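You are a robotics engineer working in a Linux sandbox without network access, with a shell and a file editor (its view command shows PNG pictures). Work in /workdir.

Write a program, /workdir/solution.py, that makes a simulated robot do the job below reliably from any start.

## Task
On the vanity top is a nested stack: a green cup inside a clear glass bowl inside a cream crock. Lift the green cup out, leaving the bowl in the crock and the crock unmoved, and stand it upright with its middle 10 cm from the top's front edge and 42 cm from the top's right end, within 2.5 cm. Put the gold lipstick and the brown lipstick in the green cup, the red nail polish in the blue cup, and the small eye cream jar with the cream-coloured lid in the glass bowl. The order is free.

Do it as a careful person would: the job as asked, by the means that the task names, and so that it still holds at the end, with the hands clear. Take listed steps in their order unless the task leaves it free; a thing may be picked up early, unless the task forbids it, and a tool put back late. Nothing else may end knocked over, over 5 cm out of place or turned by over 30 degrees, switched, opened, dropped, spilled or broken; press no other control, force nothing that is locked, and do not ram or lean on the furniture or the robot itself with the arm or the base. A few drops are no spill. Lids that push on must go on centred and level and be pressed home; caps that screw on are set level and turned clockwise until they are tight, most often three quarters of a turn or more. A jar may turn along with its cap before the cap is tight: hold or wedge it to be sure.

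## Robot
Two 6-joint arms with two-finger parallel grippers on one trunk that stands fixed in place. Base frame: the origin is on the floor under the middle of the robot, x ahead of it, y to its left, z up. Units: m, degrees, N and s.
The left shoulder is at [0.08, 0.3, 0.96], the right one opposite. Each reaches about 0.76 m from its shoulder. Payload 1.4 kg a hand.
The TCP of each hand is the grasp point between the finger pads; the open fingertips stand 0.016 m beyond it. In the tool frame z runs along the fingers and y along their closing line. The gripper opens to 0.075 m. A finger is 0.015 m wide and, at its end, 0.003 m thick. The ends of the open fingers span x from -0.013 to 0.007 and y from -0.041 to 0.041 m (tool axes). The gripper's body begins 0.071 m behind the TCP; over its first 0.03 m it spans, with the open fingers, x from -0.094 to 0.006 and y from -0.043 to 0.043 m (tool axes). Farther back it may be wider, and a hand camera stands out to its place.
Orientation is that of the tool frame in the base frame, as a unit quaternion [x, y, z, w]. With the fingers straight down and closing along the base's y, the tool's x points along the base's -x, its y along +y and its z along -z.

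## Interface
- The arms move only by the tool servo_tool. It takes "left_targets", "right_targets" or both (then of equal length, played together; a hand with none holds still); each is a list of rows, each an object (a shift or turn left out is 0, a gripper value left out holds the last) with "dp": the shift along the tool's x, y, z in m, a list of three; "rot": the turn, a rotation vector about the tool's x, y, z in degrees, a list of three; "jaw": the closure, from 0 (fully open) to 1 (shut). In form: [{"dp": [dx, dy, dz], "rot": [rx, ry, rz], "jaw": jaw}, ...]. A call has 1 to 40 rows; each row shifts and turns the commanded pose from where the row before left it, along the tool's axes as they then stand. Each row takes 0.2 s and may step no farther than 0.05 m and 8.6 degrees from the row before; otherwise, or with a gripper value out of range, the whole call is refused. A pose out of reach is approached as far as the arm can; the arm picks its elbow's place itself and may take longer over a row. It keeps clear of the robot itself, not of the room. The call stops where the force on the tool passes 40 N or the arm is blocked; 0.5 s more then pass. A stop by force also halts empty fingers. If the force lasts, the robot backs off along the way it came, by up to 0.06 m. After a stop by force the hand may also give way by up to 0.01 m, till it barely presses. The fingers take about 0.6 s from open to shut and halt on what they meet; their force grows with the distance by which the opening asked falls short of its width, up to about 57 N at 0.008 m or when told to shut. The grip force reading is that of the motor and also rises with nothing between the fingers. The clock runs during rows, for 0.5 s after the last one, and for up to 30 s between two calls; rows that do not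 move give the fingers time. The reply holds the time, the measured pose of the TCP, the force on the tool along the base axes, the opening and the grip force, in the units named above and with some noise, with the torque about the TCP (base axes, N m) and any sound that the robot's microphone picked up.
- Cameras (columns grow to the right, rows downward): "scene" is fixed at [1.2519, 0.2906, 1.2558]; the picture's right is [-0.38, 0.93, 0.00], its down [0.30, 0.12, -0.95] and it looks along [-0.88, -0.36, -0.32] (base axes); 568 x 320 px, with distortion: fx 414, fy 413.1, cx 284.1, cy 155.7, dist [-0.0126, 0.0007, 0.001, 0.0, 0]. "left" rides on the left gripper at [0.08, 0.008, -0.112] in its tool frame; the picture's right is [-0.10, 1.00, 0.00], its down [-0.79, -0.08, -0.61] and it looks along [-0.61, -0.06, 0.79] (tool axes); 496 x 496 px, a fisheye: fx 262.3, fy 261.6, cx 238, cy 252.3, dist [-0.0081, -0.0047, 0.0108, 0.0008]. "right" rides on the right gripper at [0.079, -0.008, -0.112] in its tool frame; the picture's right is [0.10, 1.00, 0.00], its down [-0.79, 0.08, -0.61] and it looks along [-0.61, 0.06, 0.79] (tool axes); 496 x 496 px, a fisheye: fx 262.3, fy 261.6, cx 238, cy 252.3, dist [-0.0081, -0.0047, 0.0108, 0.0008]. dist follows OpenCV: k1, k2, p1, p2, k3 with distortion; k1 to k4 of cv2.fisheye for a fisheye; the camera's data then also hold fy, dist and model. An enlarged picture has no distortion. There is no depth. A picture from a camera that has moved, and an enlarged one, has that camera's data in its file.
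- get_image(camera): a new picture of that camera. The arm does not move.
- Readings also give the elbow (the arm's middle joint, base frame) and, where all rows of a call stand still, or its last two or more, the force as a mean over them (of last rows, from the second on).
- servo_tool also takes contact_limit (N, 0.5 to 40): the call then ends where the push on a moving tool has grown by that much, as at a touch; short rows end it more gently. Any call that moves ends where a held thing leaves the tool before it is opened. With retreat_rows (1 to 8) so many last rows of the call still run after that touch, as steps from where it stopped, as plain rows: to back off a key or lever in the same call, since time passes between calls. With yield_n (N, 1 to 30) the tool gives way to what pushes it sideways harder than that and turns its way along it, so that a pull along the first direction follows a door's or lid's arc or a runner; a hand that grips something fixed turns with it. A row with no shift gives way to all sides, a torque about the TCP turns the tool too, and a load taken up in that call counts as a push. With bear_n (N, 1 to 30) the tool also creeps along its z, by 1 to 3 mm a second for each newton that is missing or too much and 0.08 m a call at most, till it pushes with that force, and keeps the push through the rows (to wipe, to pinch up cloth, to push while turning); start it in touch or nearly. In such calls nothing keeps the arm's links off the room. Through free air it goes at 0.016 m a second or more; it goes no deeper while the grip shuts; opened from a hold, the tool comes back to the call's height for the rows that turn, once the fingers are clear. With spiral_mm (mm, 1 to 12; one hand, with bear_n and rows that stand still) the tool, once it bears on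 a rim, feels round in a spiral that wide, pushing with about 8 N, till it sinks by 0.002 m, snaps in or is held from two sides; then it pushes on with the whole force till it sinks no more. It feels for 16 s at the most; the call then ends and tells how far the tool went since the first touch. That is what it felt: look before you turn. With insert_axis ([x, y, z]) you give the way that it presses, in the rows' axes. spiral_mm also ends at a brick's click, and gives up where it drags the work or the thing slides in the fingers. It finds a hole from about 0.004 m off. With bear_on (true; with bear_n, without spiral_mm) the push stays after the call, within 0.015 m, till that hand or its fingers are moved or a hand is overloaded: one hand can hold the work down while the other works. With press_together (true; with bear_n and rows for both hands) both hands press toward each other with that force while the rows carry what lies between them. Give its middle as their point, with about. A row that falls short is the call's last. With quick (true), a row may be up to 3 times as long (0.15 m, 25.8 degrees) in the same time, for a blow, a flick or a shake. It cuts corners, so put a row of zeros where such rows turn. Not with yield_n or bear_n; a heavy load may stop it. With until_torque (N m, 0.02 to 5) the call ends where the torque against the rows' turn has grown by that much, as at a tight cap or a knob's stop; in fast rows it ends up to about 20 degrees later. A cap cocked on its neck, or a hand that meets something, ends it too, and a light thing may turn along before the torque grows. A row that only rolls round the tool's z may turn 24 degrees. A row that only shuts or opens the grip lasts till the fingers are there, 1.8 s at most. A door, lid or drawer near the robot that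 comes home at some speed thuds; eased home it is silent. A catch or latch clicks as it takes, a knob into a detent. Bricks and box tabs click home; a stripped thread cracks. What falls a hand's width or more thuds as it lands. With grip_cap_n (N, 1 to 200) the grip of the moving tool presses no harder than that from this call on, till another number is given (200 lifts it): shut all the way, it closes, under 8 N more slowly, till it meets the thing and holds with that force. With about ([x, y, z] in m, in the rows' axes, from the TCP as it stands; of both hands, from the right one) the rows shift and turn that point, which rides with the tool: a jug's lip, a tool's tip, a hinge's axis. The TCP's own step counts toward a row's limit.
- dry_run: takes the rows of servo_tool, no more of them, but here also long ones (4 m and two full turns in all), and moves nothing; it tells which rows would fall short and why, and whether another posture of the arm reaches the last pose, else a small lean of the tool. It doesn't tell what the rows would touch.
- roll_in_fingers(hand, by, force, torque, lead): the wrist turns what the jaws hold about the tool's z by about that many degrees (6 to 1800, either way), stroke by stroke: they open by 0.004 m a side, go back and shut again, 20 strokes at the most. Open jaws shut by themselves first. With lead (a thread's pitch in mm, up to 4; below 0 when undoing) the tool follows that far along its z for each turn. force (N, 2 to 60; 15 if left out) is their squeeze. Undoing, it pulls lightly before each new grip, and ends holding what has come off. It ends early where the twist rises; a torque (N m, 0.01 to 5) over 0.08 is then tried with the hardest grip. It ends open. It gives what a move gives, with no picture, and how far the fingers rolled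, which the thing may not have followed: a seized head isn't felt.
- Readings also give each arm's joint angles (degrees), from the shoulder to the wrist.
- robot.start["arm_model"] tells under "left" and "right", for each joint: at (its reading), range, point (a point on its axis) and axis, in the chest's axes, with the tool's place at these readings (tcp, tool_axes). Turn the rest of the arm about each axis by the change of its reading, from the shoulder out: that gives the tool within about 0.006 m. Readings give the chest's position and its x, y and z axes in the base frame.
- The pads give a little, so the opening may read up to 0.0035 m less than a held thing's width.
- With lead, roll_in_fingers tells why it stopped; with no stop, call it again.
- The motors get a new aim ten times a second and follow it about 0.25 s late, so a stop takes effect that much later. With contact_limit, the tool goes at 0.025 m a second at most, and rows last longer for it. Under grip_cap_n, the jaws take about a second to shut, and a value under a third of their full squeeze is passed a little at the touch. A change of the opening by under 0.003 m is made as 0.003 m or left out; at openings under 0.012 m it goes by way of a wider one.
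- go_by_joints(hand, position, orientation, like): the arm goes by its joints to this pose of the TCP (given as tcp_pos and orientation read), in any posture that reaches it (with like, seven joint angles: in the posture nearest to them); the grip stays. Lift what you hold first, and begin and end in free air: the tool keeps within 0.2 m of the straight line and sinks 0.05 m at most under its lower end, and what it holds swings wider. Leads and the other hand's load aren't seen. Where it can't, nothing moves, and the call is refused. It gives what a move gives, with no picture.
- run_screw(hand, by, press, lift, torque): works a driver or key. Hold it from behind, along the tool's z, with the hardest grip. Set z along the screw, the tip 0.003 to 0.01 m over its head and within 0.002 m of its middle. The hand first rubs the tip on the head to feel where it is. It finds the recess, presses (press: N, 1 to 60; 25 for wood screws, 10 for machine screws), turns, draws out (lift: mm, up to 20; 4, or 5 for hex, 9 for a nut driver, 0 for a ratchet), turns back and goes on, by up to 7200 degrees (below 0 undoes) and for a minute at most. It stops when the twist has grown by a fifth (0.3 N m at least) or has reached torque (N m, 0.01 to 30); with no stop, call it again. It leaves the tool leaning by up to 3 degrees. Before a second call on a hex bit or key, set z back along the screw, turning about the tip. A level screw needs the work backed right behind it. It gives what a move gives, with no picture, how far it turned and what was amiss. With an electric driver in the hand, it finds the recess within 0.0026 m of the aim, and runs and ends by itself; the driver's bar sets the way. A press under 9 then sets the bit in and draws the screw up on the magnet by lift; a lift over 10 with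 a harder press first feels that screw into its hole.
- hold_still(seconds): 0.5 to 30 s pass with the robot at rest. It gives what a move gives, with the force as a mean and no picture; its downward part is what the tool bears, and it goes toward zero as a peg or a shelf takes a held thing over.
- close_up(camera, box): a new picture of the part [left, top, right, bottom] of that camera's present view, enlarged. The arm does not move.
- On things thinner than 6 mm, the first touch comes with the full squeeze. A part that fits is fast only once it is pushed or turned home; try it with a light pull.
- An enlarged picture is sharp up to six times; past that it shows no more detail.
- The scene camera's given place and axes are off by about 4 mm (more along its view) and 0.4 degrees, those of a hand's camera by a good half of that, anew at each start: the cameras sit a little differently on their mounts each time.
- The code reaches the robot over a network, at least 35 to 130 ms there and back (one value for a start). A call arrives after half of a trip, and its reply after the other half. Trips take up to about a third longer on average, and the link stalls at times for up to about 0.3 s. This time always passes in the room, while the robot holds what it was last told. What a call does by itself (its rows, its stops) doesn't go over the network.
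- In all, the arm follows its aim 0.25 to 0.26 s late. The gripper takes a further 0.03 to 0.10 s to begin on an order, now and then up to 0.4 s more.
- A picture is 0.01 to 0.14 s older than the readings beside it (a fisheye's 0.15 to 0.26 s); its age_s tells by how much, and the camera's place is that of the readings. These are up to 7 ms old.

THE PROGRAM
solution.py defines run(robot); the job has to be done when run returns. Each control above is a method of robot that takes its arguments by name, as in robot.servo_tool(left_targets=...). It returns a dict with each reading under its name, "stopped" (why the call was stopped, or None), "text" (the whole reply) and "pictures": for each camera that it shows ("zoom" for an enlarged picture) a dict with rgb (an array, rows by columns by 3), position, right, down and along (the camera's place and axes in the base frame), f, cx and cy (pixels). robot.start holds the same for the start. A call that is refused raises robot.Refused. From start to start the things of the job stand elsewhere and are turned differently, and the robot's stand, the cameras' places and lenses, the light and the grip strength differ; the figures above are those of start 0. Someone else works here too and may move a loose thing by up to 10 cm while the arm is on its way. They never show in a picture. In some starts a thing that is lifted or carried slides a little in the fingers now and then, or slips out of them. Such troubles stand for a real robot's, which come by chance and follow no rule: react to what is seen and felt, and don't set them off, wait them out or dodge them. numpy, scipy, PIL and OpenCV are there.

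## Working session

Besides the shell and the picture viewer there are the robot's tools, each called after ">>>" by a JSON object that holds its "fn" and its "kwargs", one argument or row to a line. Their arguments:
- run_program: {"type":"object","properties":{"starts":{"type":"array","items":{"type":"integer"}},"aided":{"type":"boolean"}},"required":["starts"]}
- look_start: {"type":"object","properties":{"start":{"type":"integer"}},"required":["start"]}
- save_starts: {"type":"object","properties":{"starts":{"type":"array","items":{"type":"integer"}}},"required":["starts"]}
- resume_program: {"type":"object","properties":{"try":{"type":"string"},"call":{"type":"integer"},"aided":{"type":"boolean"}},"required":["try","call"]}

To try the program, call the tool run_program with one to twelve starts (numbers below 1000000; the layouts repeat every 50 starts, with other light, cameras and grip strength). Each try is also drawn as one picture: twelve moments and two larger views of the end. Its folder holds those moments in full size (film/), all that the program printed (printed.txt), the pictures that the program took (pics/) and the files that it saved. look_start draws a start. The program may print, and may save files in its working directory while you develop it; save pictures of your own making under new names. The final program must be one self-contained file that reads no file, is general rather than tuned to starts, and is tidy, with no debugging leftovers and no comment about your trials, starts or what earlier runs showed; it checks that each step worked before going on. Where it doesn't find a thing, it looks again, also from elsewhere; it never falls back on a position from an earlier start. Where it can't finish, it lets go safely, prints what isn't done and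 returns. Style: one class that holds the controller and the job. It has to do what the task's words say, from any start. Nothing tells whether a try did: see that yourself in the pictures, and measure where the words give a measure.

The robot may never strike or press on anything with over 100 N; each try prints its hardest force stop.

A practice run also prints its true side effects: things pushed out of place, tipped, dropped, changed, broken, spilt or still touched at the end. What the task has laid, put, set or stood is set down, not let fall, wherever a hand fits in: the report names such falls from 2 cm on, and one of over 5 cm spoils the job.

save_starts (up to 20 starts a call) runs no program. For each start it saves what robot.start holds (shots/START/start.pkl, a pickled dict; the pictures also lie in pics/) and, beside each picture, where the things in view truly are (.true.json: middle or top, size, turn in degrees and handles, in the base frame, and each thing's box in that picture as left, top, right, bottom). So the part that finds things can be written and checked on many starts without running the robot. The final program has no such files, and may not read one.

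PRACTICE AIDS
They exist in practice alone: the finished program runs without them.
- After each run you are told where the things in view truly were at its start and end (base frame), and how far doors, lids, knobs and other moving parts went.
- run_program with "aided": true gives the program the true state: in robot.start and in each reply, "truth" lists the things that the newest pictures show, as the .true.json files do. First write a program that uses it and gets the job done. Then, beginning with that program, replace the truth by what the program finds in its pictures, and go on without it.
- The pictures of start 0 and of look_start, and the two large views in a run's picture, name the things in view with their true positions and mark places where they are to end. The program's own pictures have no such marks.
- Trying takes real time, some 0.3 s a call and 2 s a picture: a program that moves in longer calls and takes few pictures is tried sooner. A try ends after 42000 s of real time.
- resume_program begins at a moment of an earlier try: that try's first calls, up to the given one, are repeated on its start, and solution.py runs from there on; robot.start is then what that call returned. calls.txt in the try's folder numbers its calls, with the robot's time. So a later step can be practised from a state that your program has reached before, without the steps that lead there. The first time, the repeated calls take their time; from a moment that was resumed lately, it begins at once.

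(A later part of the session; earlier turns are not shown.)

```bash
cd /workdir/dev && cat vis.py
```

```text
from types import SimpleNamespace as Record

import cv2
import numpy as np
from scipy.spatial.transform import Rotation

UP = np.array([0.0, 0.0, 1.0])
TOP_Z = 0.86
NOSE = 0.022
# sections of a finger in the tool frame: z, x of its slanted back, thickness; its straight face is at FINGER_FACE
FINGER = np.array([(-0.06, -0.075, 0.024), (-0.02, -0.0316, 0.0103), (-0.004, -0.0206, 0.0056), (0.0152, -0.0074, 0.0028)])
FINGER_FACE = 0.006

# hue (degrees), its tolerance and the least saturation, in log chroma against the top's white
PAINTS = {
    "green": (-126, 24, 0.22),
    "blue": (135, 22, 0.25),
    "gold": (-73, 15, 0.33),
    "brown": (-34, 16, 0.18),
    "red": (-4, 14, 0.27),
}
# convex parts of each thing, as (height, radius) profiles with their paint
CUP = [(0.0, 0.0262), (0.002, 0.0275), (0.04, 0.0319), (0.095, 0.036)]
STICK = [(0.026, 0.0103), (0.073, 0.0103)]
CROCK = [(0.0, 0.058), (0.004, 0.0615), (0.068, 0.0622), (0.075, 0.0637)]
BOWL_FLOOR = 0.012
SHAPES = {
    "stack": [(CROCK, None), ([(h + BOWL_FLOOR, r) for h, r in CUP], "green")],
    "green cup": [(CUP, "green")],
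    "blue cup": [(CUP, "blue")],
    "crock": [(CROCK, None)],
    "nail polish": [([(0.0, 0.0118), (0.003, 0.0128), (0.028, 0.0142), (0.035, 0.009)], "red"),
                    ([(0.036, 0.0083), (0.070, 0.0066)], None)],
    "gold lipstick": [([(0.0, 0.0098), (0.006, 0.0099)], None), ([(0.0068, 0.0099)] + STICK, "gold")],
    "brown lipstick": [([(0.0, 0.0098)] + STICK, "brown")],
    "jar": [([(0.0, 0.016), (0.002, 0.018), (0.024, 0.018)], None),
            ([(0.026, 0.019), (0.039, 0.019), (0.040, 0.018)], None)],
}
# the floor is where a thing comes to rest: in the green cup on salt grains, in the crock on the glass bowl
VESSELS = {"green cup": Record(wall=0.003, floor=0.027), "blue cup": Record(wall=0.003, floor=0.004),
           "crock": Record(wall=0.006, floor=BOWL_FLOOR), "stack": Record(wall=0.006, floor=BOWL_FLOOR)}


def unit(v):
    return v / np.maximum(np.linalg.norm(v, axis=-1, keepdims=True), 1e-12)


def turn(rotvec):
    return cv2.Rodrigues(np.asarray(rotvec, float))[0]


def rotvec_of(rot):
    return Rotation.from_matrix(rot).as_rotvec()


def ramp(x, low, high):
    return np.clip((x - low) / (high - low), 0.0, 1.0)


def make_thing(name, foot, rot=None):
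    parts = [Record(h=np.array(p)[:, 0], r=np.array(p)[:, 1], paint=paint) for p, paint in SHAPES[name]]
    return Record(name=name, parts=parts, pos=np.array(foot, float), rot=np.eye(3) if rot is None else rot,
                  height=parts[-1].h[-1], radius=max(p.r.max() for p in parts), trace=trace_solid,
                  within=None, lost=False, sought=0)


def changed(record, **fields):
    return Record(**{**vars(record), **fields})


def other_end_down(thing):
    """The same thing in the same place, described from its other end."""
    parts = [changed(part, h=thing.height - part.h[::-1], r=part.r[::-1]) for part in thing.parts[::-1]]
    return changed(thing, parts=parts, pos=thing.pos + thing.height * thing.rot[:, 2], rot=thing.rot * [1, -1, -1])


def make_view(picture, camera=None):
    if camera is None:
        axes = np.array([picture["right"], picture["down"], picture["along"]], float).T
        camera = Record(name="camera", pos=np.array(picture["position"], float), rot=Rotation.from_matrix(axes).as_matrix())
    rgb = cv2.GaussianBlur(picture["rgb"].astype(np.float32), (0, 0), 0.7)
    view = Record(camera=camera, rgb=rgb, focal=np.array([picture["f"], picture.get("fy", picture["f"])]),
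                  centre=np.array([picture["cx"], picture["cy"]]), dist=picture.get("dist"),
                  fisheye=picture.get("model") == "fisheye", clear=np.ones(rgb.shape[:2], np.uint8))
    if view.fisheye:
        lit = cv2.blur(rgb.max(axis=2), (5, 5)) > 6
        rows, cols = np.indices(lit.shape)
        radius = np.hypot(cols - view.centre[0], rows - view.centre[1])
        view.clear[(radius > 250) & (cv2.erode(lit.astype(np.uint8), np.ones((13, 13))) == 0)] = 0
    return view


def project(view, points):
    d = (points - view.camera.pos) @ view.camera.rot
    xy, z = d[..., :2], d[..., 2:]
    if view.fisheye:
        r = np.maximum(np.linalg.norm(xy, axis=-1, keepdims=True), 1e-9)
        a = np.minimum(np.arctan2(r, z), 1.5)
        k, s = view.dist, a * a
        xy = xy / r * a * (1 + s * (k[0] + s * (k[1] + s * (k[2] + s * k[3]))))
    else:
        xy = np.clip(xy / np.maximum(z, 1e-3), -2.0, 2.0)
        if view.dist is not None:
            k, s = view.dist, (xy * xy).sum(axis=-1, keepdims=True)
            tangential = np.array([k[3], k[2]])
            xy = xy * (1 + s * (k[0] + s * k[1]) + 2 * (xy @ tangential)[..., None]) + s * tangential
    return xy * view.focal + view.centre


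def sample(image, pixels):
    flat = np.asarray(pixels, np.float32).reshape(-1, 2)
    grid = np.full((-(-max(len(flat), 1) // 512) * 512, 2), -9, np.float32)
    grid[:len(flat)] = flat
    values = cv2.remap(image, grid.reshape(-1, 512, 2), None, cv2.INTER_LINEAR)
    return values.reshape(len(grid), -1)[:len(flat)].reshape(pixels.shape[:-1] + image.shape[2:])


def white_of(view, around):
    """The colour of the bare top near `around`."""
    steps = np.linspace(-0.18, 0.18, 25)
    spots = project(view, around + np.array([(x, y, 0.0) for x in steps for y in steps]))
    colours = sample(view.rgb, spots)[sample(view.clear, spots) > 0]
    if len(colours) < 30:
        colours = view.rgb[::8, ::8].reshape(-1, 3)
    light = colours.mean(axis=1)
    low, high = np.percentile(light, [60, 92])
    return np.median(colours[(light >= low) & (light <= high)], axis=0)


def balance(view, white):
    """Express the picture against the top's white, as tones for edges and as a likelihood of each paint."""
    ratio = (view.rgb + 4) / (white + 4)
    smooth = cv2.GaussianBlur(ratio, (0, 0), 0.6)
    red, blue = np.log(smooth[..., 0] / smooth[..., 1]), np.log(smooth[..., 2] / smooth[..., 1])
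    light = ratio.mean(axis=2)
    hue, saturation = np.degrees(np.arctan2(blue, red)), np.hypot(red, blue)
    view.tone = np.dstack([light, 2.5 * (ratio[..., 0] - light), 2.5 * (ratio[..., 2] - light)]).astype(np.float32)
    view.paint = {"pale": ramp(light, 0.4, 0.6) * ramp(saturation, 0.25, 0.15),
                  "dark": ramp(light, 0.55, 0.4) * ramp(saturation, 0.3, 0.2)}
    for paint, (middle, tolerance, least) in PAINTS.items():
        off = np.abs((hue - middle + 180) % 360 - 180)
        match = ramp(off, 1.2 * tolerance, 0.8 * tolerance) * ramp(saturation, 0.8 * least, 1.2 * least)
        view.paint[paint] = (match * ramp(light, 0.05, 0.09)).astype(np.float32)


def outline(thing, part, eye, spacing):
    """Points and tangents of a convex part's contour as seen from `eye`, and which belong to its near rim."""
    axis = thing.rot[:, 2]
    height = (eye - thing.pos) @ axis
    out = eye - thing.pos - height * axis + 1e-7 * thing.rot[:, 0]
    away = np.linalg.norm(out)
    e1 = out / away
    e2 = np.cross(axis, e1)
    h, r = part.h, part.r
    slope = np.diff(r) / np.diff(h)
    facing = np.arccos(np.clip((r[:-1] + slope * (height - h[:-1])) / away, -1, 1))
    facing = np.r_[np.pi * (height < h[0]), facing, np.pi * (height > h[-1])]
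    rows = []
    for k in range(len(h)):
        low, high = sorted(facing[k:k + 2])
        spans = [(low, high, 0)]
        if k == len(h) - 1 and thing.name in VESSELS:
            spans.append((0.0, low, 1))
        for low, high, rim in spans:
            n = int(round((high - low) * r[k] / spacing))
            rows += [(h[k], r[k], low + (high - low) * (i + 0.5) / n, 0, 0, rim) for i in range(n)]
        if k and 0 < facing[k] < np.pi:
            dh, dr = h[k] - h[k - 1], r[k] - r[k - 1]
            n = int(np.hypot(dh, dr) * away / np.hypot(away, height) / spacing)
            rows += [(h[k] - dh * (i + 0.5) / n, r[k] - dr * (i + 0.5) / n, facing[k], dh, dr, 0) for i in range(n)]
    rows = np.array(rows).reshape(-1, 6)
    h, r, angle, dh, dr, rim = np.vstack([rows, rows * [1, 1, -1, 1, 1, 1]]).T[:, :, None]
    radial = np.cos(angle) * e1 + np.sin(angle) * e2
    tangents = np.where(dh > 0, dh * axis + dr * radial, np.cross(axis, radial))
    return thing.pos + h * axis + r * radial, unit(tangents), rim[:, 0] > 0


def hidden_by(thing, part, eye, points, margin):
    """Which points the part hides from `eye`; what lies in a vessel is seen through its mouth."""
    local, start = (points - thing.pos) @ thing.rot, (eye - thing.pos) @ thing.rot
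    length = np.linalg.norm(local - start, axis=1)
    ray = (local - start) / length[:, None]
    middle = UP * (part.h[0] + part.h[-1]) / 2
    size = np.hypot(part.r.max(), (part.h[-1] - part.h[0]) / 2) + margin
    along = ((middle - start) @ ray.T)[:, None] + np.linspace(-size, size, 17)
    probes = start + ray[:, None] * np.clip(along, 0, length[:, None])[..., None]
    wall = np.interp(probes[..., 2], part.h, part.r) + margin
    inside = (np.hypot(probes[..., 0], probes[..., 1]) < wall) & (probes[..., 2] > part.h[0] - margin)
    hidden = (inside & (probes[..., 2] < part.h[-1] + margin)).any(axis=1)
    if thing.name in VESSELS and start[2] > part.h[-1]:
        reach = np.clip((part.h[-1] - start[2]) / np.minimum(ray[:, 2], -1e-6), 0, length)
        mouth = np.linalg.norm((start + ray * reach[:, None])[:, :2], axis=1) < part.r[-1] - 0.002 - margin
        hidden &= ~(mouth & (np.hypot(local[:, 0], local[:, 1]) < part.r[-1]))
    return hidden


def in_sight(view, points, owner, others, margin):
    seen = sample(view.clear, project(view, points)) > 0
    for other in others:
        for part in other.parts:
            if part is not owner and seen.any():
                seen[seen] = ~hidden_by(other, part, view.camera.pos, points[seen], margin)
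    return seen


def trace_solid(view, thing, others):
    """The visible contour of each part of a thing; seen end on, the far half of a glossy side shows no colour."""
    pixel = np.linalg.norm(thing.pos - view.camera.pos) / view.focal[0]
    for part in thing.parts:
        points, tangents, rim = outline(thing, part, view.camera.pos, max(3 * pixel, thing.height / 25))
        seen = in_sight(view, points, part, others, 1.5 * pixel)
        middle = thing.pos + thing.rot[:, 2] * (part.h[0] + part.h[-1]) / 2
        end_on = unit(view.camera.pos - middle) @ thing.rot[:, 2]
        if part.paint and abs(end_on) > 0.85:
            seen &= (points - middle) @ thing.rot[:, 2] * end_on > 0
        yield Record(points=points[seen], tangents=tangents[seen], rim=rim[seen], middle=middle, paint=part.paint)


def trace_top(view, top, others):
    """The rounded front edge and right end of the top, whose corner is the origin of its frame."""
    eye = (view.camera.pos - top.pos) @ top.rot
    for inward, along, length in ((0, 1, 0.6), (1, 0, 0.35)):
        slant = eye[inward] / eye[2]
        local = np.zeros((40, 3))
        local[:, along] = np.linspace(0.03, length, 40)
        local[:, inward] = min(NOSE * slant, NOSE - 0.003) - 0.001
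        points = top.pos + local @ top.rot.T
        points = points[in_sight(view, points, None, others, 0.012) & (slant > -0.5)]
        yield Record(points=points, tangents=np.tile(top.rot[:, along], (len(points), 1)), paint="pale",
                     rim=np.zeros(len(points), bool), middle=top.pos + top.rot @ [0.15, 0.25, 0.0])


def finger_section(z, side, opening):
    """The four corners of a finger's section at each z of the tool frame."""
    back, thickness = np.interp(z, FINGER[:, 0], FINGER[:, 1]), np.interp(z, FINGER[:, 0], FINGER[:, 2])
    corners = [(x + 0 * z, side * (opening / 2 + y + 0 * z), z) for x in (FINGER_FACE, back) for y in (0.0, thickness)]
    return np.transpose(corners, (2, 0, 1))


def trace_fingers(view, fingers, others):
    """The silhouettes of both fingertips, in the tool frame."""
    for side in (-1, 1):
        sections = finger_section(np.linspace(-0.02, FINGER[-1, 0], 14), side, fingers.opening)
        tip = np.linspace(sections[-1, 0], sections[-1, 1], 8)[2:6]
        for line in (sections[:-1, 1], sections[:-1, 2], tip):
            yield Record(points=line, tangents=unit(np.gradient(line, axis=0)), rim=np.zeros(len(line), bool),
                         paint="dark", middle=sections[4].mean(axis=0))


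def edge_evidence(view, thing, others, reach):
    """For each visible contour point: how strong an edge lies at each offset along its outward normal."""
    offsets = np.arange(-reach - 4, reach + 4.01, 0.5)
    found = []
    for contour in thing.trace(view, thing, others):
        points, rim = contour.points, contour.rim
        if not len(points):
            continue
        at = project(view, points)
        along = unit(project(view, points + 1e-4 * contour.tangents) - at)
        normal = along[:, ::-1] * [1, -1]
        normal *= np.sign(((at - project(view, contour.middle)) * normal).sum(axis=1))[:, None]
        lines = at[:, None] + offsets[:, None] * normal[:, None]
        tone = sum(sample(view.tone, lines + s * along[:, None]) for s in (-1, 0, 1)) / 3
        change = np.linalg.norm(tone[:, 7:-5] - tone[:, 5:-7], axis=2)
        change /= np.sqrt(np.maximum(tone[:, 6:-6, 0], 0.1))
        weight = (sample(view.clear, lines[:, 6:-6]) > 0) * np.where(rim, 0.4, 1.0)[:, None]
        if contour.paint:
            paint = sample(view.paint[contour.paint], lines)
            weight *= np.where(rim[:, None], paint[:, :-12], paint[:, :-12] * (1.1 - paint[:, 12:])) + 0.08
        gradient = np.stack([((project(view, points + 1e-4 * e) - at) * normal).sum(axis=1) for e in np.eye(3)], 1)
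        found.append((points, gradient * 1e4, change, weight, rim))
    if not found:
        return None
    points, gradient, change, weight, rim = (np.concatenate(column) for column in zip(*found))
    before, here, after = change[:, :-2], change[:, 1:-1], change[:, 2:]
    peak = (here >= before) & (here > after)
    where = offsets[7:-7] + 0.25 * (before - after) / np.minimum(before - 2 * here + after, -1e-9) * peak
    strength = peak * weight[:, 1:-1] * here ** 2 / (here ** 2 + 0.035 ** 2)
    return Record(points=points, gradient=gradient, where=where, strength=strength, rim=rim)


def make_belief(*entries):
    """A joint Gaussian belief about bodies: cameras and things (shift and turn) and arms (their errors)."""
    belief = Record(bodies={}, slots={}, covariance=np.zeros((0, 0)))
    for body, spread in entries:
        admit(belief, body, spread)
    return belief


def admit(belief, body, spread, source=None, jacobian=None):
    """Enter a body anew, as uncertain as `spread` on top of what it inherits from `source`."""
    if body.name not in belief.slots:
        belief.slots[body.name] = slice(len(belief.covariance), len(belief.covariance) + len(spread))
        belief.covariance = np.pad(belief.covariance, (0, len(spread)))
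    belief.bodies[body.name] = body
    transition = np.eye(len(belief.covariance))
    transition[belief.slots[body.name]] = 0.0
    if source:
        transition[belief.slots[body.name], belief.slots[source.name]] = jacobian
    belief.covariance = transition @ belief.covariance @ transition.T
    loosen(belief, body, spread)


def loosen(belief, body, spread):
    """Add uncertainty, given as deviations or as a covariance."""
    slot, spread = belief.slots[body.name], np.asarray(spread, float)
    belief.covariance = belief.covariance.copy()
    belief.covariance[slot, slot] += spread if spread.ndim == 2 else np.diag(spread ** 2)


def on_top(spread):
    """Deviations of a pose that can only slide and turn on the top."""
    return [spread, spread, 1e-4, 1e-4, 1e-4, spread / 0.05]


def shift(belief, step):
    for name, body in belief.bodies.items():
        change = step[belief.slots[name]]
        if len(change) == 6:
            body.pos, body.rot = body.pos + change[:3], turn(change[3:]) @ body.rot
        else:
            body.errors = body.errors + change


def fit(views, things, belief, reaches, others=None, first_turn=None):
    """Update the belief till the things' contours lie on the pictures' edges, sought within `reaches` pixels."""
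    prior = np.linalg.inv(belief.covariance)
    information, shifted = prior, np.zeros(len(prior))
    if first_turn is not None:
        shifted[belief.slots[views[0].camera.name]][3:] = first_turn
        shift(belief, shifted)
    for reach in reaches:
        blocks = []
        for view in views:
            for thing in things:
                edges = edge_evidence(view, thing, things if others is None else others, reach)
                if edges is None:
                    continue
                jacobian = np.zeros((len(edges.points), len(prior)))
                for body, sign in ((thing, 1), (view.camera, -1)):
                    if belief.bodies.get(body.name) is body:
                        turning = np.cross(edges.points - body.pos, edges.gradient)
                        jacobian[:, belief.slots[body.name]] = sign * np.c_[edges.gradient, turning]
                share = np.where(edges.rim, 0.3, 1.0) * min(1.0, 25 / len(jacobian))
                blocks.append((jacobian, edges.where, edges.strength, share, 0.0005 * np.linalg.norm(edges.gradient, axis=1)))
        if not blocks:
            break
        jacobian, where, strength, share, roughness = (np.concatenate(column) for column in zip(*blocks))
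        step = np.zeros(len(prior))
        for width in np.geomspace(reach / 2, max(reach / 6, 0.8), 5):
            width = np.hypot(width, roughness)
            vote = strength * np.exp(-0.5 * ((where - (jacobian @ step)[:, None]) / width[:, None]) ** 2)
            votes = vote.sum(axis=1)
            target = (vote * where).sum(axis=1) / np.maximum(votes, 1e-9)
            weighted = jacobian.T * (share * votes / (votes + 0.25) / np.maximum(width / 2, np.hypot(0.7, roughness)) ** 2)
            information = prior + weighted @ jacobian
            step = np.linalg.solve(information, weighted @ target - prior @ shifted)
        shifted += step
        shift(belief, step)
    covariance = np.linalg.inv(information)
    belief.covariance = (covariance + covariance.T) / 2


def box(x, y, z):
    return np.array([(i, j, k) for i in x for j in y for k in z], float)


def hand_solids(opening):
    span = max(opening / 2 + 0.024, 0.047)
    return [*(finger_section(FINGER[:, 0], side, opening).reshape(-1, 3) for side in (-1, 1)),
            box((-0.094, 0.006), (-span, span), (-0.062, -0.085)),
            box((-0.076, -0.012), (-0.032, 0.032), (-0.085, -0.2))]


def mask_solids(view, solids, margin):
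    """Mark what convex solids, given by their corners, cover in the picture."""
    mask = np.zeros_like(view.clear)
    for corners in solids:
        share = np.linspace(0, 1, 5)[:, None, None, None]
        points = (share * corners[:, None] + (1 - share) * corners).reshape(-1, 3)
        ahead = unit(points - view.camera.pos) @ view.camera.rot[:, 2] > 0.2
        if ahead.sum() > 2:
            cv2.fillConvexPoly(mask, cv2.convexHull(project(view, points[ahead]).round().astype(np.int32)), 1)
    view.clear[cv2.dilate(mask, np.ones((2 * margin + 1, 2 * margin + 1))) > 0] = 0


def flank_probes(part, foot, axis, eye, gap):
    """Pairs of points just inside and just outside a part's silhouette, for many poses at once."""
    sight = unit(foot + axis * part.h[-1] / 2 - eye)
    across = unit(np.cross(sight, axis) + 1e-6)
    upward = np.cross(across, sight)
    depth = np.cross(axis, across)
    depth *= np.sign((depth * upward).sum(axis=-1, keepdims=True))
    arc = np.radians([30, 70, 110, 150])
    heights = np.linspace(part.h[0], part.h[-1], 9)[1::2]
    h = np.r_[[part.h[-1]] * 4, [part.h[0]] * 4, heights, heights][:, None]
    angle = np.r_[arc, -arc, [0.0] * 4, [np.pi] * 4][:, None]
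    r = np.interp(h, part.h, part.r)
    foot, axis, across, upward, depth = (v[..., None, :] for v in (foot, axis, across, upward, depth))
    points = foot + h * axis + r * (np.cos(angle) * across + np.sin(angle) * depth)
    normals = np.cos(angle) * across + np.sin(angle) * upward
    return points - gap * normals, points + gap * normals


def aim_roughly(view, things, most):
    """The turn of a hand camera, of up to `most` radians, that makes the painted things fall on their colours."""
    camera = view.camera
    steps = np.linspace(-most, most, 2 * int(most / 0.012) + 1)
    turns = np.array([(a, b, c) for a in steps for b in steps for c in np.linspace(-most, most, 7) * 0.7])
    matrices = Rotation.from_rotvec(turns @ camera.rot.T).as_matrix()
    score = -0.2 * np.linalg.norm(turns, axis=1) / most
    for thing, part in ((thing, part) for thing in things for part in thing.parts):
        if part.paint:
            probes = flank_probes(part, thing.pos, thing.rot[:, 2], camera.pos, 0.6 * part.r.max())
            paint = cv2.GaussianBlur(view.paint[part.paint] * view.clear, (0, 0), 3)
            for points, weight in zip(probes, (1.0, -0.7)):
                points = points[in_sight(view, points, part, [t for t in things if t is not thing], 0.0)]
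                turned = (points - camera.pos) @ matrices + camera.pos
                score += weight * sample(paint, project(view, turned)).sum(axis=1) / 16
    return camera.rot @ turns[score.argmax()]


def likeness(view, thing, feet, axes):
    """How well the picture shows the thing's silhouette at each of many poses."""
    eye = view.camera.pos
    gap = max(0.003, 1.5 * np.linalg.norm(feet.mean(axis=0) - eye) / view.focal[0])
    painted = [part for part in thing.parts if part.paint]
    score = 0.0
    for part in painted or thing.parts:
        inner, outer = (project(view, p) for p in flank_probes(part, feet, axes, eye, gap))
        seen = sample(view.clear, inner) * sample(view.clear, outer)
        if part.paint:
            paint = view.paint[part.paint]
            step = sample(paint, inner) - 0.8 * sample(paint, outer)
        else:
            contrast = np.linalg.norm(sample(view.tone, inner) - sample(view.tone, outer), axis=-1)
            step = np.minimum(contrast / 0.15, 1.0) * (0.3 + 0.7 * sample(view.paint["pale"], inner))
        score = score + (step * seen).mean(axis=-1) / len(painted or thing.parts)
    return score


def agreement(view, thing, others):
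    """The share of the thing's contour that is in sight, and the share of that which the picture bears out."""
    edges = edge_evidence(view, thing, others + [thing], 3)
    if edges is None or edges.rim.all():
        return 0.0, 0.0
    pixel = np.linalg.norm(thing.pos - view.camera.pos) / view.focal[0]
    whole = sum((~outline(thing, part, view.camera.pos, max(3 * pixel, thing.height / 25))[2]).sum()
                for part in thing.parts)
    slack = np.clip(0.001 * np.linalg.norm(edges.gradient, axis=1), 1.2, 3.0)[:, None]
    borne = (edges.strength * (np.abs(edges.where) < slack)).max(axis=1)[~edges.rim]
    return len(borne) / whole, float(np.minimum(borne / 0.6, 1.0).mean())


def find_corner(views, things):
    """The top's corner near the robot: two square edges with the pale top, and the things, between them."""
    middle = np.mean([thing.pos for thing in things], axis=0)
    steps = np.arange(-0.45, 0.45, 0.004)
    flat = np.stack(np.meshgrid(steps, steps, indexing="ij"), axis=-1)
    plane = np.dstack([flat + middle[:2], np.full(flat.shape[:2], TOP_Z - NOSE)])
    spots, slopes = [], []
    for view in views:
        pixels = project(view, plane)
        pale = cv2.GaussianBlur(sample(view.paint["pale"], pixels), (0, 0), 1.0)
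        slope = np.stack(np.gradient(pale), axis=-1)
        seen = in_sight(view, plane.reshape(-1, 3), None, things, 0.012).reshape(pale.shape)
        use = (cv2.erode(seen.astype(np.uint8), np.ones((5, 5))) > 0) & (np.linalg.norm(slope, axis=-1) > 0.06)
        spots.append(flat[use])
        slopes.append(slope[use])
    spots, slopes = np.concatenate(spots), np.concatenate(slopes)
    standing = np.array([thing.pos[:2] for thing in things]) - middle[:2]
    best = (0.0, None, None)
    for yaw in np.radians(np.arange(-95.0, 15.0, 0.5)):
        rot = turn(yaw * UP)
        votes, corner = 1.0, np.array([middle[0], middle[1], TOP_Z])
        for inward in rot.T[:2, :2]:
            weight = (slopes @ inward) * (unit(slopes) @ inward > 0.97)
            counts, bins = np.histogram(spots @ inward, steps, weights=weight)
            counts = np.convolve(counts, [0.7, 1, 0.7], "same") * (bins[1:] < np.sort(standing @ inward)[1])
            votes *= counts.max()
            corner[:2] += inward * (bins[counts.argmax()] + 0.002)
        if votes > best[0]:
            best = (votes, corner, rot)
    return Record(name="top", pos=best[1], rot=best[2], trace=trace_top, parts=[]) if best[0] > 20 else None


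def support(views, thing, others):
    """How many whole contours of the thing the views should show, and the share of that which they bear out."""
    seen, borne = np.transpose([agreement(view, thing, others) for view in views])
    return seen.sum(), seen @ borne / max(seen.sum(), 1e-6)


def pointing(axis):
    """The least turn that takes the vertical onto an axis."""
    return turn(unit(np.cross(UP, axis)) * np.arccos(np.clip(axis[2], -1, 1)))


def on_the_top(thing, spots, others, lying):
    """Feet and axes of a thing that stands, or lies any way round, with its middle over each free spot."""
    for other in others:
        spots = spots[distance(spots + 0.02 * UP, other, solid=True) > 0.6 * thing.radius]
    if not lying:
        return Record(feet=spots, axes=np.tile(UP, (len(spots), 1)), spread=on_top(0.006))
    h, r = profile(thing)
    foot = np.interp(0.003, h, r)
    yaw = np.radians(np.arange(0, 360, 15))
    axes = unit(np.c_[np.cos(yaw), np.sin(yaw), np.full(len(yaw), (r.max() - foot) / h[r.argmax()])])
    feet = spots[:, None] - axes * [1, 1, 0] * thing.height / 2 + foot * UP
    return Record(feet=feet.reshape(-1, 3), axes=np.tile(axes, (len(spots), 1)),
                  spread=[0.006, 0.006, 0.001, 0.04, 0.04, 0.15])


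def in_a_vessel(thing, vessel):
    """Feet and axes of a thing that stands or leans on a vessel's floor."""
    steps = np.arange(-0.028, 0.0281, 0.004)
    x, y, tilt, yaw = choices(steps, steps, np.radians([0, 10, 20, 35, 55, 80]), np.radians(np.arange(0, 360, 30)))
    axes = np.c_[np.sin(tilt) * np.cos(yaw), np.sin(tilt) * np.sin(yaw), np.cos(tilt)]
    feet = vessel.pos + np.c_[x, y, VESSELS[vessel.name].floor + thing.parts[0].r[0] * np.sin(tilt)]
    fits = (tilt > 0) | (yaw == 0)
    for h, r in zip(*profile(thing)):
        fits &= distance(feet + h * axes, vessel) > 0.9 * r * np.cos(tilt) - 0.002
        fits &= np.linalg.norm((feet + h * axes - vessel.pos)[:, :2], axis=1) < vessel.radius
    return Record(feet=feet[fits], axes=axes[fits], spread=[0.004, 0.004, 0.004, 0.1, 0.1, 0.01])


def search(views, model, poses, others):
    """The pose, near any of those given, at which the views best bear a thing out, and how well they do."""
    feet, axes = poses.feet, poses.axes
    for part in model.parts:
        if part.paint:
            middles = feet + axes * (0.15 * part.h[0] + 0.85 * part.h[-1])
            shown = sum(sample(cv2.dilate(view.paint[part.paint], np.ones((5, 5))), project(view, middles)) for view in views)
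            feet, axes = feet[shown > 0.4], axes[shown > 0.4]
    best = Record(thing=None, score=0.0, spread=poses.spread)
    if not len(feet):
        return best
    scores = sum(likeness(view, model, feet, axes) for view in views)
    for _ in range(10):
        k = scores.argmax()
        if scores[k] < 0.05:
            break
        thing = changed(model, pos=feet[k], rot=pointing(axes[k]))
        fit(views, [thing], make_belief((thing, poses.spread)), [8, 5, 3, 3], others + [thing])
        seen, borne = support(views, thing, others)
        score = borne * seen / (seen + 0.1)
        if score > best.score:
            best.thing, best.score = thing, score
        scores[np.linalg.norm(feet + (axes - axes[k]) * model.height - feet[k], axis=1) < 0.01] = 0.0
    return best
```

```bash
cd /workdir/dev && cat mot.py x0.py x1.py dbg.py
```

```text
JOINTS = [0, 1, 3, 4, 5, 6]
ELBOW = 2
FRICTION = np.radians([0.17, 0.1, 0.47, 0.42, 0.3, 0.28])
FRICTION_BY_LEVER = np.radians([0.0, 1.1, 0.0, 0.0, 0.0, 0.0])
STIFFNESS = np.array([80.0, 80.0, 80.0, 20.0, 10.0, 10.0])
STOP_MARGIN = np.radians([3, 3, 13, 3, 3, 3])
WIDE = 0.075
WORK_AREA = np.array([(0.28, -0.36, TOP_Z), (0.88, 0.36, TOP_Z)])
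CLUTTER = Record(inward=0.38, z=1.15, x=0.72, low=0.1)


def frame(pos=(0.0, 0.0, 0.0), rot=np.eye(3)):
    pos, rot = np.asarray(pos, float), np.asarray(rot, float)
    pose = np.zeros(np.broadcast_shapes(pos.shape[:-1], rot.shape[:-2]) + (4, 4))
    pose[..., :3, :3], pose[..., :3, 3], pose[..., 3, 3] = rot, pos, 1.0
    return pose


def spun(axis, degrees):
    turns = Rotation.from_rotvec(np.outer(np.radians(degrees), np.eye(3)[axis]))
    return frame(rot=turns.as_matrix().reshape(np.shape(degrees) + (3, 3)))


def carried(pose, points):
    return points @ np.swapaxes(pose[..., :3, :3], -1, -2) + pose[..., None, :3, 3]


def pose_of(body):
    return frame(body.pos, body.rot)


def set_pose(body, pose):
    body.pos, body.rot = pose[:3, 3].copy(), pose[:3, :3].copy()
    return body


def difference(goal, pose):
    """The shift and the turn, in the base frame, that lead from `pose` to `goal`."""
    relative = goal[..., :3, :3] @ np.swapaxes(pose[..., :3, :3], -1, -2)
    return np.concatenate([goal[..., :3, 3] - pose[..., :3, 3], rotvec_of(relative)], axis=-1)


def choices(*values):
    return [column.ravel() for column in np.meshgrid(*values, indexing="ij")]


def make_arm(start, name):
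    model, chest = start["arm_model"][name], frame(start["chest position"], np.transpose(start["chest axes"]))
    points = carried(chest, np.array(model["point"])[JOINTS])
    axes = unit(np.array(model["axis"])[JOINTS] @ chest[:3, :3].T)
    twists = np.zeros((6, 4, 4))
    twists[:, :3, :3], twists[:, :3, 3] = np.cross(np.eye(3), axes[:, None]), np.cross(points, axes)
    tool = chest @ frame(model["tcp"], Rotation.from_matrix(np.transpose(model["tool_axes"])).as_matrix())
    low, high = np.radians(model["range"])[JOINTS].T
    lens_view = make_view(start["pictures"][name])
    lens = np.linalg.inv(tool) @ pose_of(lens_view.camera)
    set_pose(lens_view.camera, frame())
    mask_solids(lens_view, [carried(np.linalg.inv(lens), solid) for solid in hand_solids(WIDE)], 3)
    return Record(name=name, points=points, axes=axes, twists=twists, tool=tool, at=np.radians(model["at"])[JOINTS],
                  low=low + STOP_MARGIN, high=high - STOP_MARGIN, lens=lens, errors=np.zeros(15), held=None,
                  load=0.0, load_doubt=0.0, calibrated=False, lens_view=lens_view)


def chain(arm, angles, true=True):
    """The tool's pose, its Jacobian and the joints' places at these readings: as they truly are, or as read."""
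    play, offsets, mounting = np.split(arm.errors * true, [6, 12])
    turned = (angles + play + offsets - arm.at)[..., None, None]
    links = np.eye(4) + np.sin(turned) * arm.twists + (1 - np.cos(turned)) * (arm.twists @ arm.twists)
    links[..., 0, :3, 3] += mounting
    for k in range(1, 6):
        links[..., k, :, :] = links[..., k - 1, :, :] @ links[..., k, :, :]
    tool = links[..., 5, :, :] @ arm.tool
    joints = (links[..., :3, :3] @ arm.points[..., None])[..., 0] + links[..., :3, 3]
    axes = (links[..., :3, :3] @ arm.axes[..., None])[..., 0]
    jacobian = np.concatenate([np.cross(axes, tool[..., None, :3, 3] - joints), axes], axis=-1)
    return tool, np.swapaxes(jacobian, -1, -2), joints


def tool_of(arm):
    return chain(arm, arm.angles)[0]


def sag(arm, angles):
    """How far each joint has to lead for each newton that the hand carries."""
    return chain(arm, angles)[1][..., 2, :] / STIFFNESS


def friction(arm, angles):
    """How far each joint has to lead before it moves."""
    return FRICTION + FRICTION_BY_LEVER * np.abs(chain(arm, angles)[1][..., 2, :])


def stretch(arm):
    """How far each joint turns for each metre that the arm stretches out."""
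    _, jacobian, joints = chain(arm, arm.angles)
    return np.linalg.solve(jacobian.T @ jacobian + 2e-5 * np.eye(6), jacobian[:3].T @ unit(joints[3] - joints[1]))


def parked(arm):
    side = np.sign(arm.points[0, 1])
    return solve(arm, (frame([0.34, 0.39 * side, 1.07]) @ spun(2, 10.0 * side) @ spun(1, 148.0))[None])[0][0]


def solve(arm, poses):
    """Joint readings that truly bring the tool to each pose, and which of the poses they reach."""
    angles = np.tile(np.radians([0.0, 50.0, 70.0, 20.0, 90.0, 0.0]), (len(poses), 1))
    heading = poses[:, :2, 3] - arm.points[0, :2]
    angles[:, 0] = np.arctan2(heading[:, 1], heading[:, 0]) * arm.axes[0, 2]
    scale, open_ = np.array([1, 1, 1, 0.2, 0.2, 0.2]), np.arange(len(poses))
    for _ in range(14):
        if len(open_):
            tool, jacobian, _ = chain(arm, angles[open_])
            error, jacobian = difference(poses[open_], tool) * scale, jacobian * scale[:, None]
            normal = np.swapaxes(jacobian, 1, 2)
            step = np.linalg.solve(normal @ jacobian + 1e-5 * np.eye(6), normal @ error[..., None])[..., 0]
            step /= np.maximum(np.abs(step).max(axis=1, keepdims=True) / 0.5, 1.0)
            angles[open_] = np.clip(angles[open_] + step, arm.low, arm.high)
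            open_ = open_[np.linalg.norm(error, axis=1) > 3e-4]
    return angles, ~np.isin(np.arange(len(poses)), open_)


def reach(arm, pose):
    """Joint readings for a pose, with the fingers leaning as little as it takes to get there."""
    angles, reached = solve(arm, pose @ spun(1, [0, -1, -2, 2, -3, -4, 4, -6, -8]))
    if not reached.any():
        raise RuntimeError(f"the {arm.name} arm can't reach far enough")
    return angles[reached.argmax()]


def hand_spheres(arm, opening):
    """Spheres (x, y, z, radius) in the tool frame that cover the fingers, the gripper and its camera."""
    depths = FINGER[-1, 0] + (FINGER[0, 0] - FINGER[-1, 0]) * np.linspace(0, 1, 13) ** 1.5
    fingers = [finger_section(depths, side, opening) for side in (-1, 1)]
    groups = [(np.reshape(fingers, (-1, 3)), 0.0),
              (box(np.linspace(-0.082, -0.006, 4), np.linspace(-0.036, 0.036, 5), [-0.074]), 0.013),
              (box([-0.044], [0.0], [-0.11, -0.14, -0.17, -0.2]), 0.034),
              (box(np.linspace(0.0, 0.07, 6), [arm.lens[1, 3] / 2], [-0.116]), 0.008),
              (carried(arm.lens, box([0.0], [0.0], [-0.012])), 0.019)]
    return np.vstack([np.c_[points, np.full(len(points), radius)] for points, radius in groups])


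def profile(thing):
    return np.concatenate([part.h for part in thing.parts]), np.concatenate([part.r for part in thing.parts])


def skin(thing):
    """Points on a thing's side, in its own frame."""
    h, angle = choices(np.linspace(0, thing.height, 8), np.radians(np.arange(0, 360, 36)))
    r = np.interp(h, *profile(thing))
    return np.c_[r * np.cos(angle), r * np.sin(angle), h]


def distance(points, thing, solid=False):
    local = (points - thing.pos) @ thing.rot
    side = np.hypot(local[..., 0], local[..., 1]) - np.interp(local[..., 2], *profile(thing))
    if thing.name in VESSELS and not solid:
        side = np.abs(side + VESSELS[thing.name].wall / 2) - VESSELS[thing.name].wall / 2
    end = np.maximum(-local[..., 2], local[..., 2] - thing.height)
    return np.hypot(np.maximum(side, 0), np.maximum(end, 0)) + np.minimum(np.maximum(side, end), 0)


def clearances(arm, angles, room):
    """How far the arm, and what it holds, stay from the room's things, the top and the clutter at its back."""
    tool, _, joints = chain(arm, angles)
    spheres = hand_spheres(arm, room.opening)
    forearm = joints[..., 3:4, :] + np.linspace(0, 1, 6)[:, None] * (joints[..., 2:3, :] - joints[..., 3:4, :])
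    points = np.concatenate([carried(tool, spheres[:, :3]), forearm, carried(tool, room.load)], axis=-2)
    radii = np.r_[spheres[:, 3], [0.04] * 6]
    loaded = np.arange(points.shape[-2]) >= len(radii)
    free = points[..., 2] - room.floor + room.landing * loaded
    if room.top:
        inward = (points - room.top.pos) @ room.top.rot[:, 0]
        free = np.minimum(free, np.maximum(CLUTTER.inward - inward, points[..., 2] - CLUTTER.z))
    else:
        free = np.minimum(free - CLUTTER.low, np.maximum(CLUTTER.x - points[..., 0], points[..., 2] - CLUTTER.z))
    for thing in room.things:
        free = np.minimum(free, distance(points, thing) + (0.007 * loaded if thing.within else 0.0))
    return (free[..., :len(radii)] - radii).min(axis=-1), free[..., len(radii):].min(axis=-1, initial=1.0)


def strokes(poses, shifts, leans):
    """Short straight paths from each pose, along which the fingers lean forward by `leans` degrees."""
    share = np.linspace(0, 1, 5)
    return frame(shifts[..., None, :] * share[:, None]) @ poses[:, None] @ spun(1, -np.outer(leans, share))


def rate(arm, paths, room, base):
    """The cost of each path: `base`, plus what its worst moments cost in nearness to joint stops and in tightness."""
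    strain, tightness = np.zeros((2, len(paths)))
    for k, stage in enumerate([0, -1] + list(range(1, paths.shape[1] - 1))):
        cost = base + strain + tightness
        live = np.argsort(cost)[:150 if k > 1 else 1500]
        live = live[np.isfinite(cost[live])]
        angles, reached = solve(arm, paths[live, stage])
        live, angles = live[reached], angles[reached]
        strain[np.setdiff1d(np.arange(len(paths)), live)] = np.inf
        slack = np.minimum(angles - arm.low, arm.high - angles)
        slack[:, ELBOW] = 0.6 * (1 - np.cos(slack[:, ELBOW])) - 0.01
        strain[live] = np.maximum(strain[live], ((0.1 / (slack + 0.04)) ** 2).sum(axis=1))
        hand, load = clearances(arm, angles, room)
        tight = (0.012 / np.maximum(hand, 1e-4)) ** 2 + (0.012 / np.maximum(load + 0.005, 1e-4)) ** 2
        tightness[live] = np.maximum(tightness[live], np.where((hand > 0.002) & (load > -0.002), tight, np.inf))
    return base + strain + tightness


def route(arm, goal, room):
    """Joint waypoints to `goal` by the two detours that keep farthest from everything, or None."""
    ends = []
    rise, back, lean = choices([0.0, 0.03, 0.07, 0.12], [0.0, 0.05, 0.12], [0.0, 14.0])
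    for angles in (arm.angles, goal):
        tool = chain(arm, angles)[0]
        outward = unit((tool[:3, 3] - arm.points[0]) * [1, 1, 0])
        vias, reached = solve(arm, frame(rise[:, None] * UP - back[:, None] * outward) @ tool @ spun(1, -lean))
        ends.append(np.vstack([angles, vias[1:][reached[1:]]]))

    def effort(start, end, count):
        share = np.linspace(0, 1, count + 1)[1:, None]
        gap = np.minimum(*clearances(arm, start[..., None, :] + share * (end - start)[..., None, :], room))
        length = np.linalg.norm((end - start) * [0.6, 0.5, 0.4, 0.2, 0.2, 0.1], axis=-1)
        return length * (1 + ((0.04 / np.maximum(gap, 0.002)) ** 2 + 1e6 * (gap < -0.002)).mean(axis=-1))

    first, second = ends
    cost = effort(first[0], first, 5)[:, None] + effort(first[:, None], second, 14) + effort(second, second[0], 5)
    i, j = np.unravel_index(cost.argmin(), cost.shape)
    return [first[i], second[j], goal] if cost[i, j] < 500 else None


def viewpoint(arm, room, focus, targets, earlier):
    """Joint readings from which the hand's camera looks steeply down on `focus`, with most of `targets` in sight."""
    heading = focus - arm.points[0]
    middle = np.radians([0, 35, 85, 0, 90, 0]) + np.arctan2(heading[1], heading[0]) * arm.axes[0, 2] * np.eye(6)[0]
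    angles = middle + np.radians([30, 45, 55, 80, 45, 108]) * np.random.default_rng(len(earlier)).uniform(-1, 1, (30000, 6))
    cameras = chain(arm, angles)[0] @ arm.lens
    eyes = cameras[:, :3, 3]
    local = (np.vstack([focus, targets]) - eyes[:, None]) @ cameras[:, :3, :3]
    shown = sample(cv2.erode(arm.lens_view.clear, np.ones((41, 41)), borderValue=0), project(arm.lens_view, local)) * (local[..., 2] > 0)
    sight = eyes - focus
    score = 3 * shown[:, 0] + 3 * shown[:, 1:].mean(axis=1) - 3 * np.arccos(unit(sight)[:, 2]) + unit(local[:, 0])[:, 2]
    score -= 5 * np.abs(np.linalg.norm(sight, axis=1) - 0.28) + 0.08 * np.linalg.norm(angles - arm.angles, axis=1)
    for view in earlier:
        score -= 1.5 * ramp(np.linalg.norm(eyes - view.camera.pos, axis=1), 0.15, 0.0)
    best = angles[np.argsort(-score)[:600]]
    return best[np.minimum(clearances(arm, best, changed(room, floor=TOP_Z + 0.09))[0], 0.05).argmax()]
_SN=[]
class Dbg(VanityJob):
    k=0
    def drive(s,arm,path,pace=0.025):
        a0=arm.angles.copy(); super().drive(arm,path,pace)
        t=tool_of(arm); e=difference(t,chain(arm,path[-1])[0])
        say('  drive',s.robot.n,arm.name[0],'err(tool)',mm(e[:3]@t[:3,:3]),'dq',np.degrees(path[-1]-a0).round(1).tolist(),'eq',np.degrees(arm.angles-path[-1]).round(2).tolist(),'load',round(float(arm.load),2),'F',s.robot.last[arm.name+'_wrist_force'])
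    def jaws(s,arm,o):
        super().jaws(arm,o); say('  jaws',s.robot.n,round(o,4),'->',arm.opening,s.robot.last[arm.name+'_grasp_force'])
    def settle(s,arm,pose,tolerance=0.0012,nudges=6):
        n=s.robot.n; super().settle(arm,pose,tolerance,nudges); t=tool_of(arm); e=difference(t,pose)
        say(' settle',s.robot.n-n,mm(e[:3]@t[:3,:3]),np.degrees(e[3:]).round(1))
    def hand_view(s,arm):
        _SN.append((s.k+1,arm.name,s.robot.n,snapshot(s))); l=arm.lens; v=super().hand_view(arm); v.arm=arm; v.before=tool_of(arm)
        if l is not arm.lens: say(' lens',arm.name,mm((arm.lens-l)[:3,3]))
        return v
    def scene_view(s):
        _SN.append((s.k+1,'scene',s.robot.n,snapshot(s))); return super().scene_view()
    def register(s,v,roughly=0.0,needed=None):
        ok=super().register(v,roughly,needed); s.k+=1; arm=getattr(v,'arm',None); ex=()
        F=' '.join(f'{n[:5]}:{a:.1f}/{b:.2f}' for n,(a,b) in v.found.items() if a>0.1)
        say('look',s.k,'call',s.robot.n,arm.name if arm else 'scene','ROUGH' if roughly else '','ok' if ok else 'FAIL',F,(needed.name,mm(needed.pos[:2])) if needed else '',*(('jump',mm(difference(tool_of(arm),v.before)[:3])) if arm else ()))
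        if arm and arm.held:
            h=arm.grasp.seat; pad=np.linalg.inv(h)@np.r_[arm.grasp.pad,1]
            say('   hold',getattr(v,'hold',None),'pad',mm([np.hypot(*pad[:2]),pad[2]]),'pitch',np.degrees(np.arctan2(-h[0,2],-h[2,2])).round(1),'y',mm(h[1,3]),'centre',mm((tool_of(arm)@h)[:3,3]+(tool_of(arm)@h)[:3,2]*{'nail polish':.018,'jar':.018,'green cup':.048}.get(arm.held.name,.033)),'w',arm.opening)
            ex=np.vstack([project(v,outline(arm.held,p,v.camera.pos,0.004)[0]) for p in arm.held.parts])
        if s.robot.truth:
            new=[(x['name'][:9],x['centre'],x['tilt']) for x in s.robot.truth if (x['name'] in TN or x['name'] in('lipstick','glass blending bowl')) and (x['name'],x['centre']) not in s.known]
            if new: say('   truth',new)
            s.known+=[(x['name'],x.get('centre')) for x in s.robot.truth]
        cv2.imwrite(f'v{s.k:02d}.jpg',overlay(v,s.landmarks()+([s.top] if s.top else []),ex)[...,::-1]); return ok
    def account(s,views,*a):
        t=time.time(); b=s.missing(); s.entered=[]; super().account(views,*a)
        new=[(n,mm(x.pos),round(float(np.degrees(np.arccos(min(1,x.rot[2,2]))))),x.within,np.round(support(views,x,s.landmarks(n)),2).tolist()) for n,x in s.things.items() if n in s.entered]
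        for i,v in enumerate(views[-1:]):
            if new: cv2.imwrite(f'a{s.k:02d}.jpg',overlay(v,[t for t in s.things.values() if not t.lost])[...,::-1])
        if new or s.missing(): say('account',len(views),new,'missing',s.missing(),round(time.time()-t,1),'s')
    def plan_grasp(s,thing,*a):
        t=time.time(); p=super().plan_grasp(thing,*a); say('PLAN',thing.name,p.arm.name,round(p.cost,1),np.array(p.note),round(p.release.cost,1),np.hstack(p.release.note),round(time.time()-t,1),'s'); return p
    def state(s): say('MAP',{n[:5]:mm(t.pos[:2]) for n,t in s.things.items()},'goal',s.top and mm((s.top.pos+s.top.rot@GOAL)[:2]))
    def enter(s,t,sp):
        s.entered=getattr(s,'entered',[])+[t.name]; super().enter(t,sp)
    def attempt(s,step,*a):
        def f(*a):
            try: step(*a)
            except (RuntimeError,s.robot.Refused) as e: say('MISHAP',step.__name__,'call',s.robot.n,e); raise
        return super().attempt(f,*a)
    def carry(s,t,p):
        s.state(); super().carry(t,p)
    def way_down(s,arm,place):
        p=s.plan_release(arm,arm.held,np.linalg.inv(arm.grasp.seat),place); say(' way',round(p.cost,1),np.hstack(p.note))
        if not np.isfinite(p.cost): raise RuntimeError('no way down')
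        return p
def run(robot):
    j=Dbg(Spy(robot)); j.known=[(x['name'],x.get('centre')) for x in robot.start.get('truth',[])]
    try:
        j.run(); j.state(); say('DONE',{n:bool(j.done(n)) for n in CHORES})
    except Exception: say(traceback.format_exc())
    pickle.dump((robot.start,_DATA,_SN),open('log.pkl','wb'))


# ---- debug harness ----
import pickle, time, traceback
np.set_printoptions(precision=4, suppress=True, linewidth=200)
_LOG = open('log.txt', 'w'); _DATA = []; _T0 = time.time()
def say(*a): print(*a, file=_LOG, flush=True)
TN={'tumbler':'green cup','rinse cup':'blue cup','nail polish bottle':'nail polish','eye cream jar':'jar','salt crock':'crock'}
def true_things(truth):
    out={};top=[np.array(t['top']) for t in truth if t['name']=='right vanity top'][0]
    for t in truth:
        n=TN.get(t['name'])
        if t['name']=='lipstick': n='gold lipstick' if t['centre'][0]>top[0]-0.13 else 'brown lipstick'
        if n: out[n]=make_thing(n,t['centre'][:2]+[t['foot_top_z'][0]])
    u=np.array([-1,-1,0])/2**.5; v=np.array([1,-1,0])/2**.5
    return out,Record(name='top',pos=top+0.28*u-0.21*v,rot=np.array([v,-u,UP]).T,trace=trace_top,parts=[])
class Spy:
    def __init__(s,r): s.r=r; s.start=r.start; s.Refused=r.Refused; s.n=0; s.last=r.start; s.truth=None
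    def __getattr__(s,k):
        def f(**kw):
            res=getattr(s.r,k)(**kw); s.n+=1
            if 'left_width' in res: s.last=res
            if res.get('pictures'): s.truth=res.get('truth')
            if res.get('stopped') or 'sound' in res.get('text','') or 'heard' in res.get('text',''): say('   !!',s.n,res.get('stopped'),[l for l in res['text'].split('\n') if not l.startswith(('left','right','chest','truth'))])
            _DATA.append((k,kw,res)); return res
        return f
def mm(v): return (np.asarray(v)*1000).round(1).tolist()
def overlay(view,things,extra=()):
    im=(255*(np.clip(view.rgb,0,255)/255)**0.8).astype(np.uint8)
    cs,_=cv2.findContours(view.clear,cv2.RETR_LIST,cv2.CHAIN_APPROX_SIMPLE); cv2.drawContours(im,cs,-1,(255,0,255),1)
    for t in things:
        e=edge_evidence(view,t,[o for o in things if o.parts],2)
        if e is None: continue
        ok=(e.strength*(abs(e.where)<1.5)).sum(1)>0.2
        for p,o in zip(project(view,e.points),ok): cv2.circle(im,tuple(np.round(p*16).astype(int)),14,(0,255,0) if o else (255,0,0),-1,cv2.LINE_AA,4)
    for p in extra: cv2.circle(im,tuple(np.round(p*16).astype(int)),12,(255,255,0),-1,cv2.LINE_AA,4)
    return im
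import copy
def strip(o):
    if isinstance(o,Record) and hasattr(o,'trace'): o.trace=o.trace if isinstance(o.trace,str) else o.trace.__name__
def snapshot(j):
    S={k:v for k,v in vars(j).items() if k not in('robot','known')}
    keep=[a.lens_view for a in j.arms]
    for a in j.arms: a.lens_view=None
    S=copy.deepcopy(S)
    for a,l in zip(j.arms,keep): a.lens_view=l
    for b in list(S['belief'].bodies.values())+list(S['things'].values())+[S['top']]: strip(b)
    return S
def restore(j,S):
    keep=[a.lens_view for a in j.arms]; vars(j).update(copy.deepcopy(S))
    for a,l in zip(j.arms,keep): a.lens_view=l
    for b in list(j.belief.bodies.values())+list(j.things.values())+[j.top]:
        if isinstance(getattr(b,'trace',None),str): b.trace=globals()[b.trace]
```

```bash
cd /workdir/dev && sed -n 225,300p job.py
```

```text
        for thing in things:
            loosen(self.belief, thing, on_top(0.003 if thing is needed else 0.0005))
        before = [(body, dict(vars(body))) for body in (self.belief, *self.belief.bodies.values())]
        fit([view], things, self.belief, [24] * (astray > 0) + [16, 10, 6, 4, 3],
            first_turn=aim_roughly(view, things, astray) if astray else None)
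        found = {thing.name: agreement(view, thing, self.landmarks(thing.name)) for thing in things}
        seen, borne = np.reshape(list(found.values()), (-1, 2)).T
        view.found = found
        if seen @ borne >= 0.45 * seen.sum() and (not needed or np.all(np.greater(found.get(needed.name, 0), (0.15, 0.45)))):
            return True
        for body, state in before:
            vars(body).update(state)
        return False

    def look(self, arm, needed=None):
        """Look from the hand at close quarters; the `needed` thing has to be about where it is expected."""
        view = self.hand_view(arm)
        if arm.held:
            self.check_hold(arm, view)
        if not self.register(view, needed=needed) and needed and not self.register(view, 0.05, needed):
            needed.lost = True
            raise RuntimeError(f"the {needed.name} is not where it was")
        return view

    def check_hold(self, arm, view):
        """Find how the held thing lies in the fingers, then leave it out of the picture."""
        tool, grasp, others = tool_of(arm), arm.grasp, self.landmarks()
        pad = carried(tool, grasp.pad[None])[0]
        start = tool @ grasp.seat
        slide, pivot = choices(np.arange(-0.02, 0.0101, 0.002), np.arange(-36, 37, 3))
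        slid = frame(pad) @ frame(rot=tool[:3, :3]) @ spun(1, pivot) @ frame(rot=tool[:3, :3].T) @ frame(-pad) @ start @ frame(slide[:, None] * UP)
        best = None
        for pose in (start, slid[likeness(view, arm.held, slid[:, :3, 3], slid[:, :3, 2]).argmax()]):
            thing = set_pose(changed(arm.held), pose)
            modes = np.kron(np.eye(2), tool[:3, :3])
            modes[:3, 3:] = np.cross(tool[:3, :3].T, thing.pos - pad).T
            spread = modes @ np.diag([0.002, 0.0007, 0.002, 0.015, 0.05, 0.015]) ** 2 @ modes.T
            fit([view], [thing], make_belief((thing, spread)), [12, 8, 5, 3, 3], others + [thing])
            seen, borne = agreement(view, thing, others)
            if seen > 0.25 and borne > (best[0] + 0.15 if best else 0.4):
                best = borne, pose_of(thing)
        view.hold = best and best[0]
        if best:
            grasp.seat = np.linalg.inv(tool) @ best[1]
        set_pose(arm.held, tool @ grasp.seat)
        mask_solids(view, [carried(pose_of(arm.held), skin(arm.held))], 4)

    def overview(self, arm, focus, earlier):
        """Look down on `focus` from a place that differs from those of the earlier views."""
        targets = [thing.pos + 0.03 * UP for thing in self.loose_things()] or list(WORK_AREA)
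        if not self.top:
            targets += list(self.middle() + box([-0.22, -0.1], [-0.15, 0.0, 0.2], [0.0]))
        self.park(but=arm)
        if not arm.calibrated:
            self.jaws(arm, WIDE)
        self.travel(arm, viewpoint(arm, self.room(WIDE), focus, np.array(targets), earlier))
        known = arm.name in self.whites
        view = self.hand_view(arm)
        if not (known and self.register(view)):
            self.expect(arm, view, 0.03 if known else PLAY)
            if not self.register(view, 0.17) and len(self.landmarks()) > 2:
                return None
        return view

    def spots(self):
        """A grid over the part of the top where the things may be."""
        if self.top:
            return carried(pose_of(self.top), box(np.arange(0.02, CLUTTER.inward, 0.004), np.arange(0.02, 0.62, 0.004), [0.0]))
        return box(*(np.arange(low, high + 1e-6, 0.004) for low, high in WORK_AREA.T))

    def enter(self, thing, spread):
        known = self.things.setdefault(thing.name, thing)
        vars(known).update(vars(thing))
        admit(self.belief, known, spread)

    def seek(self, views, name, least):
```

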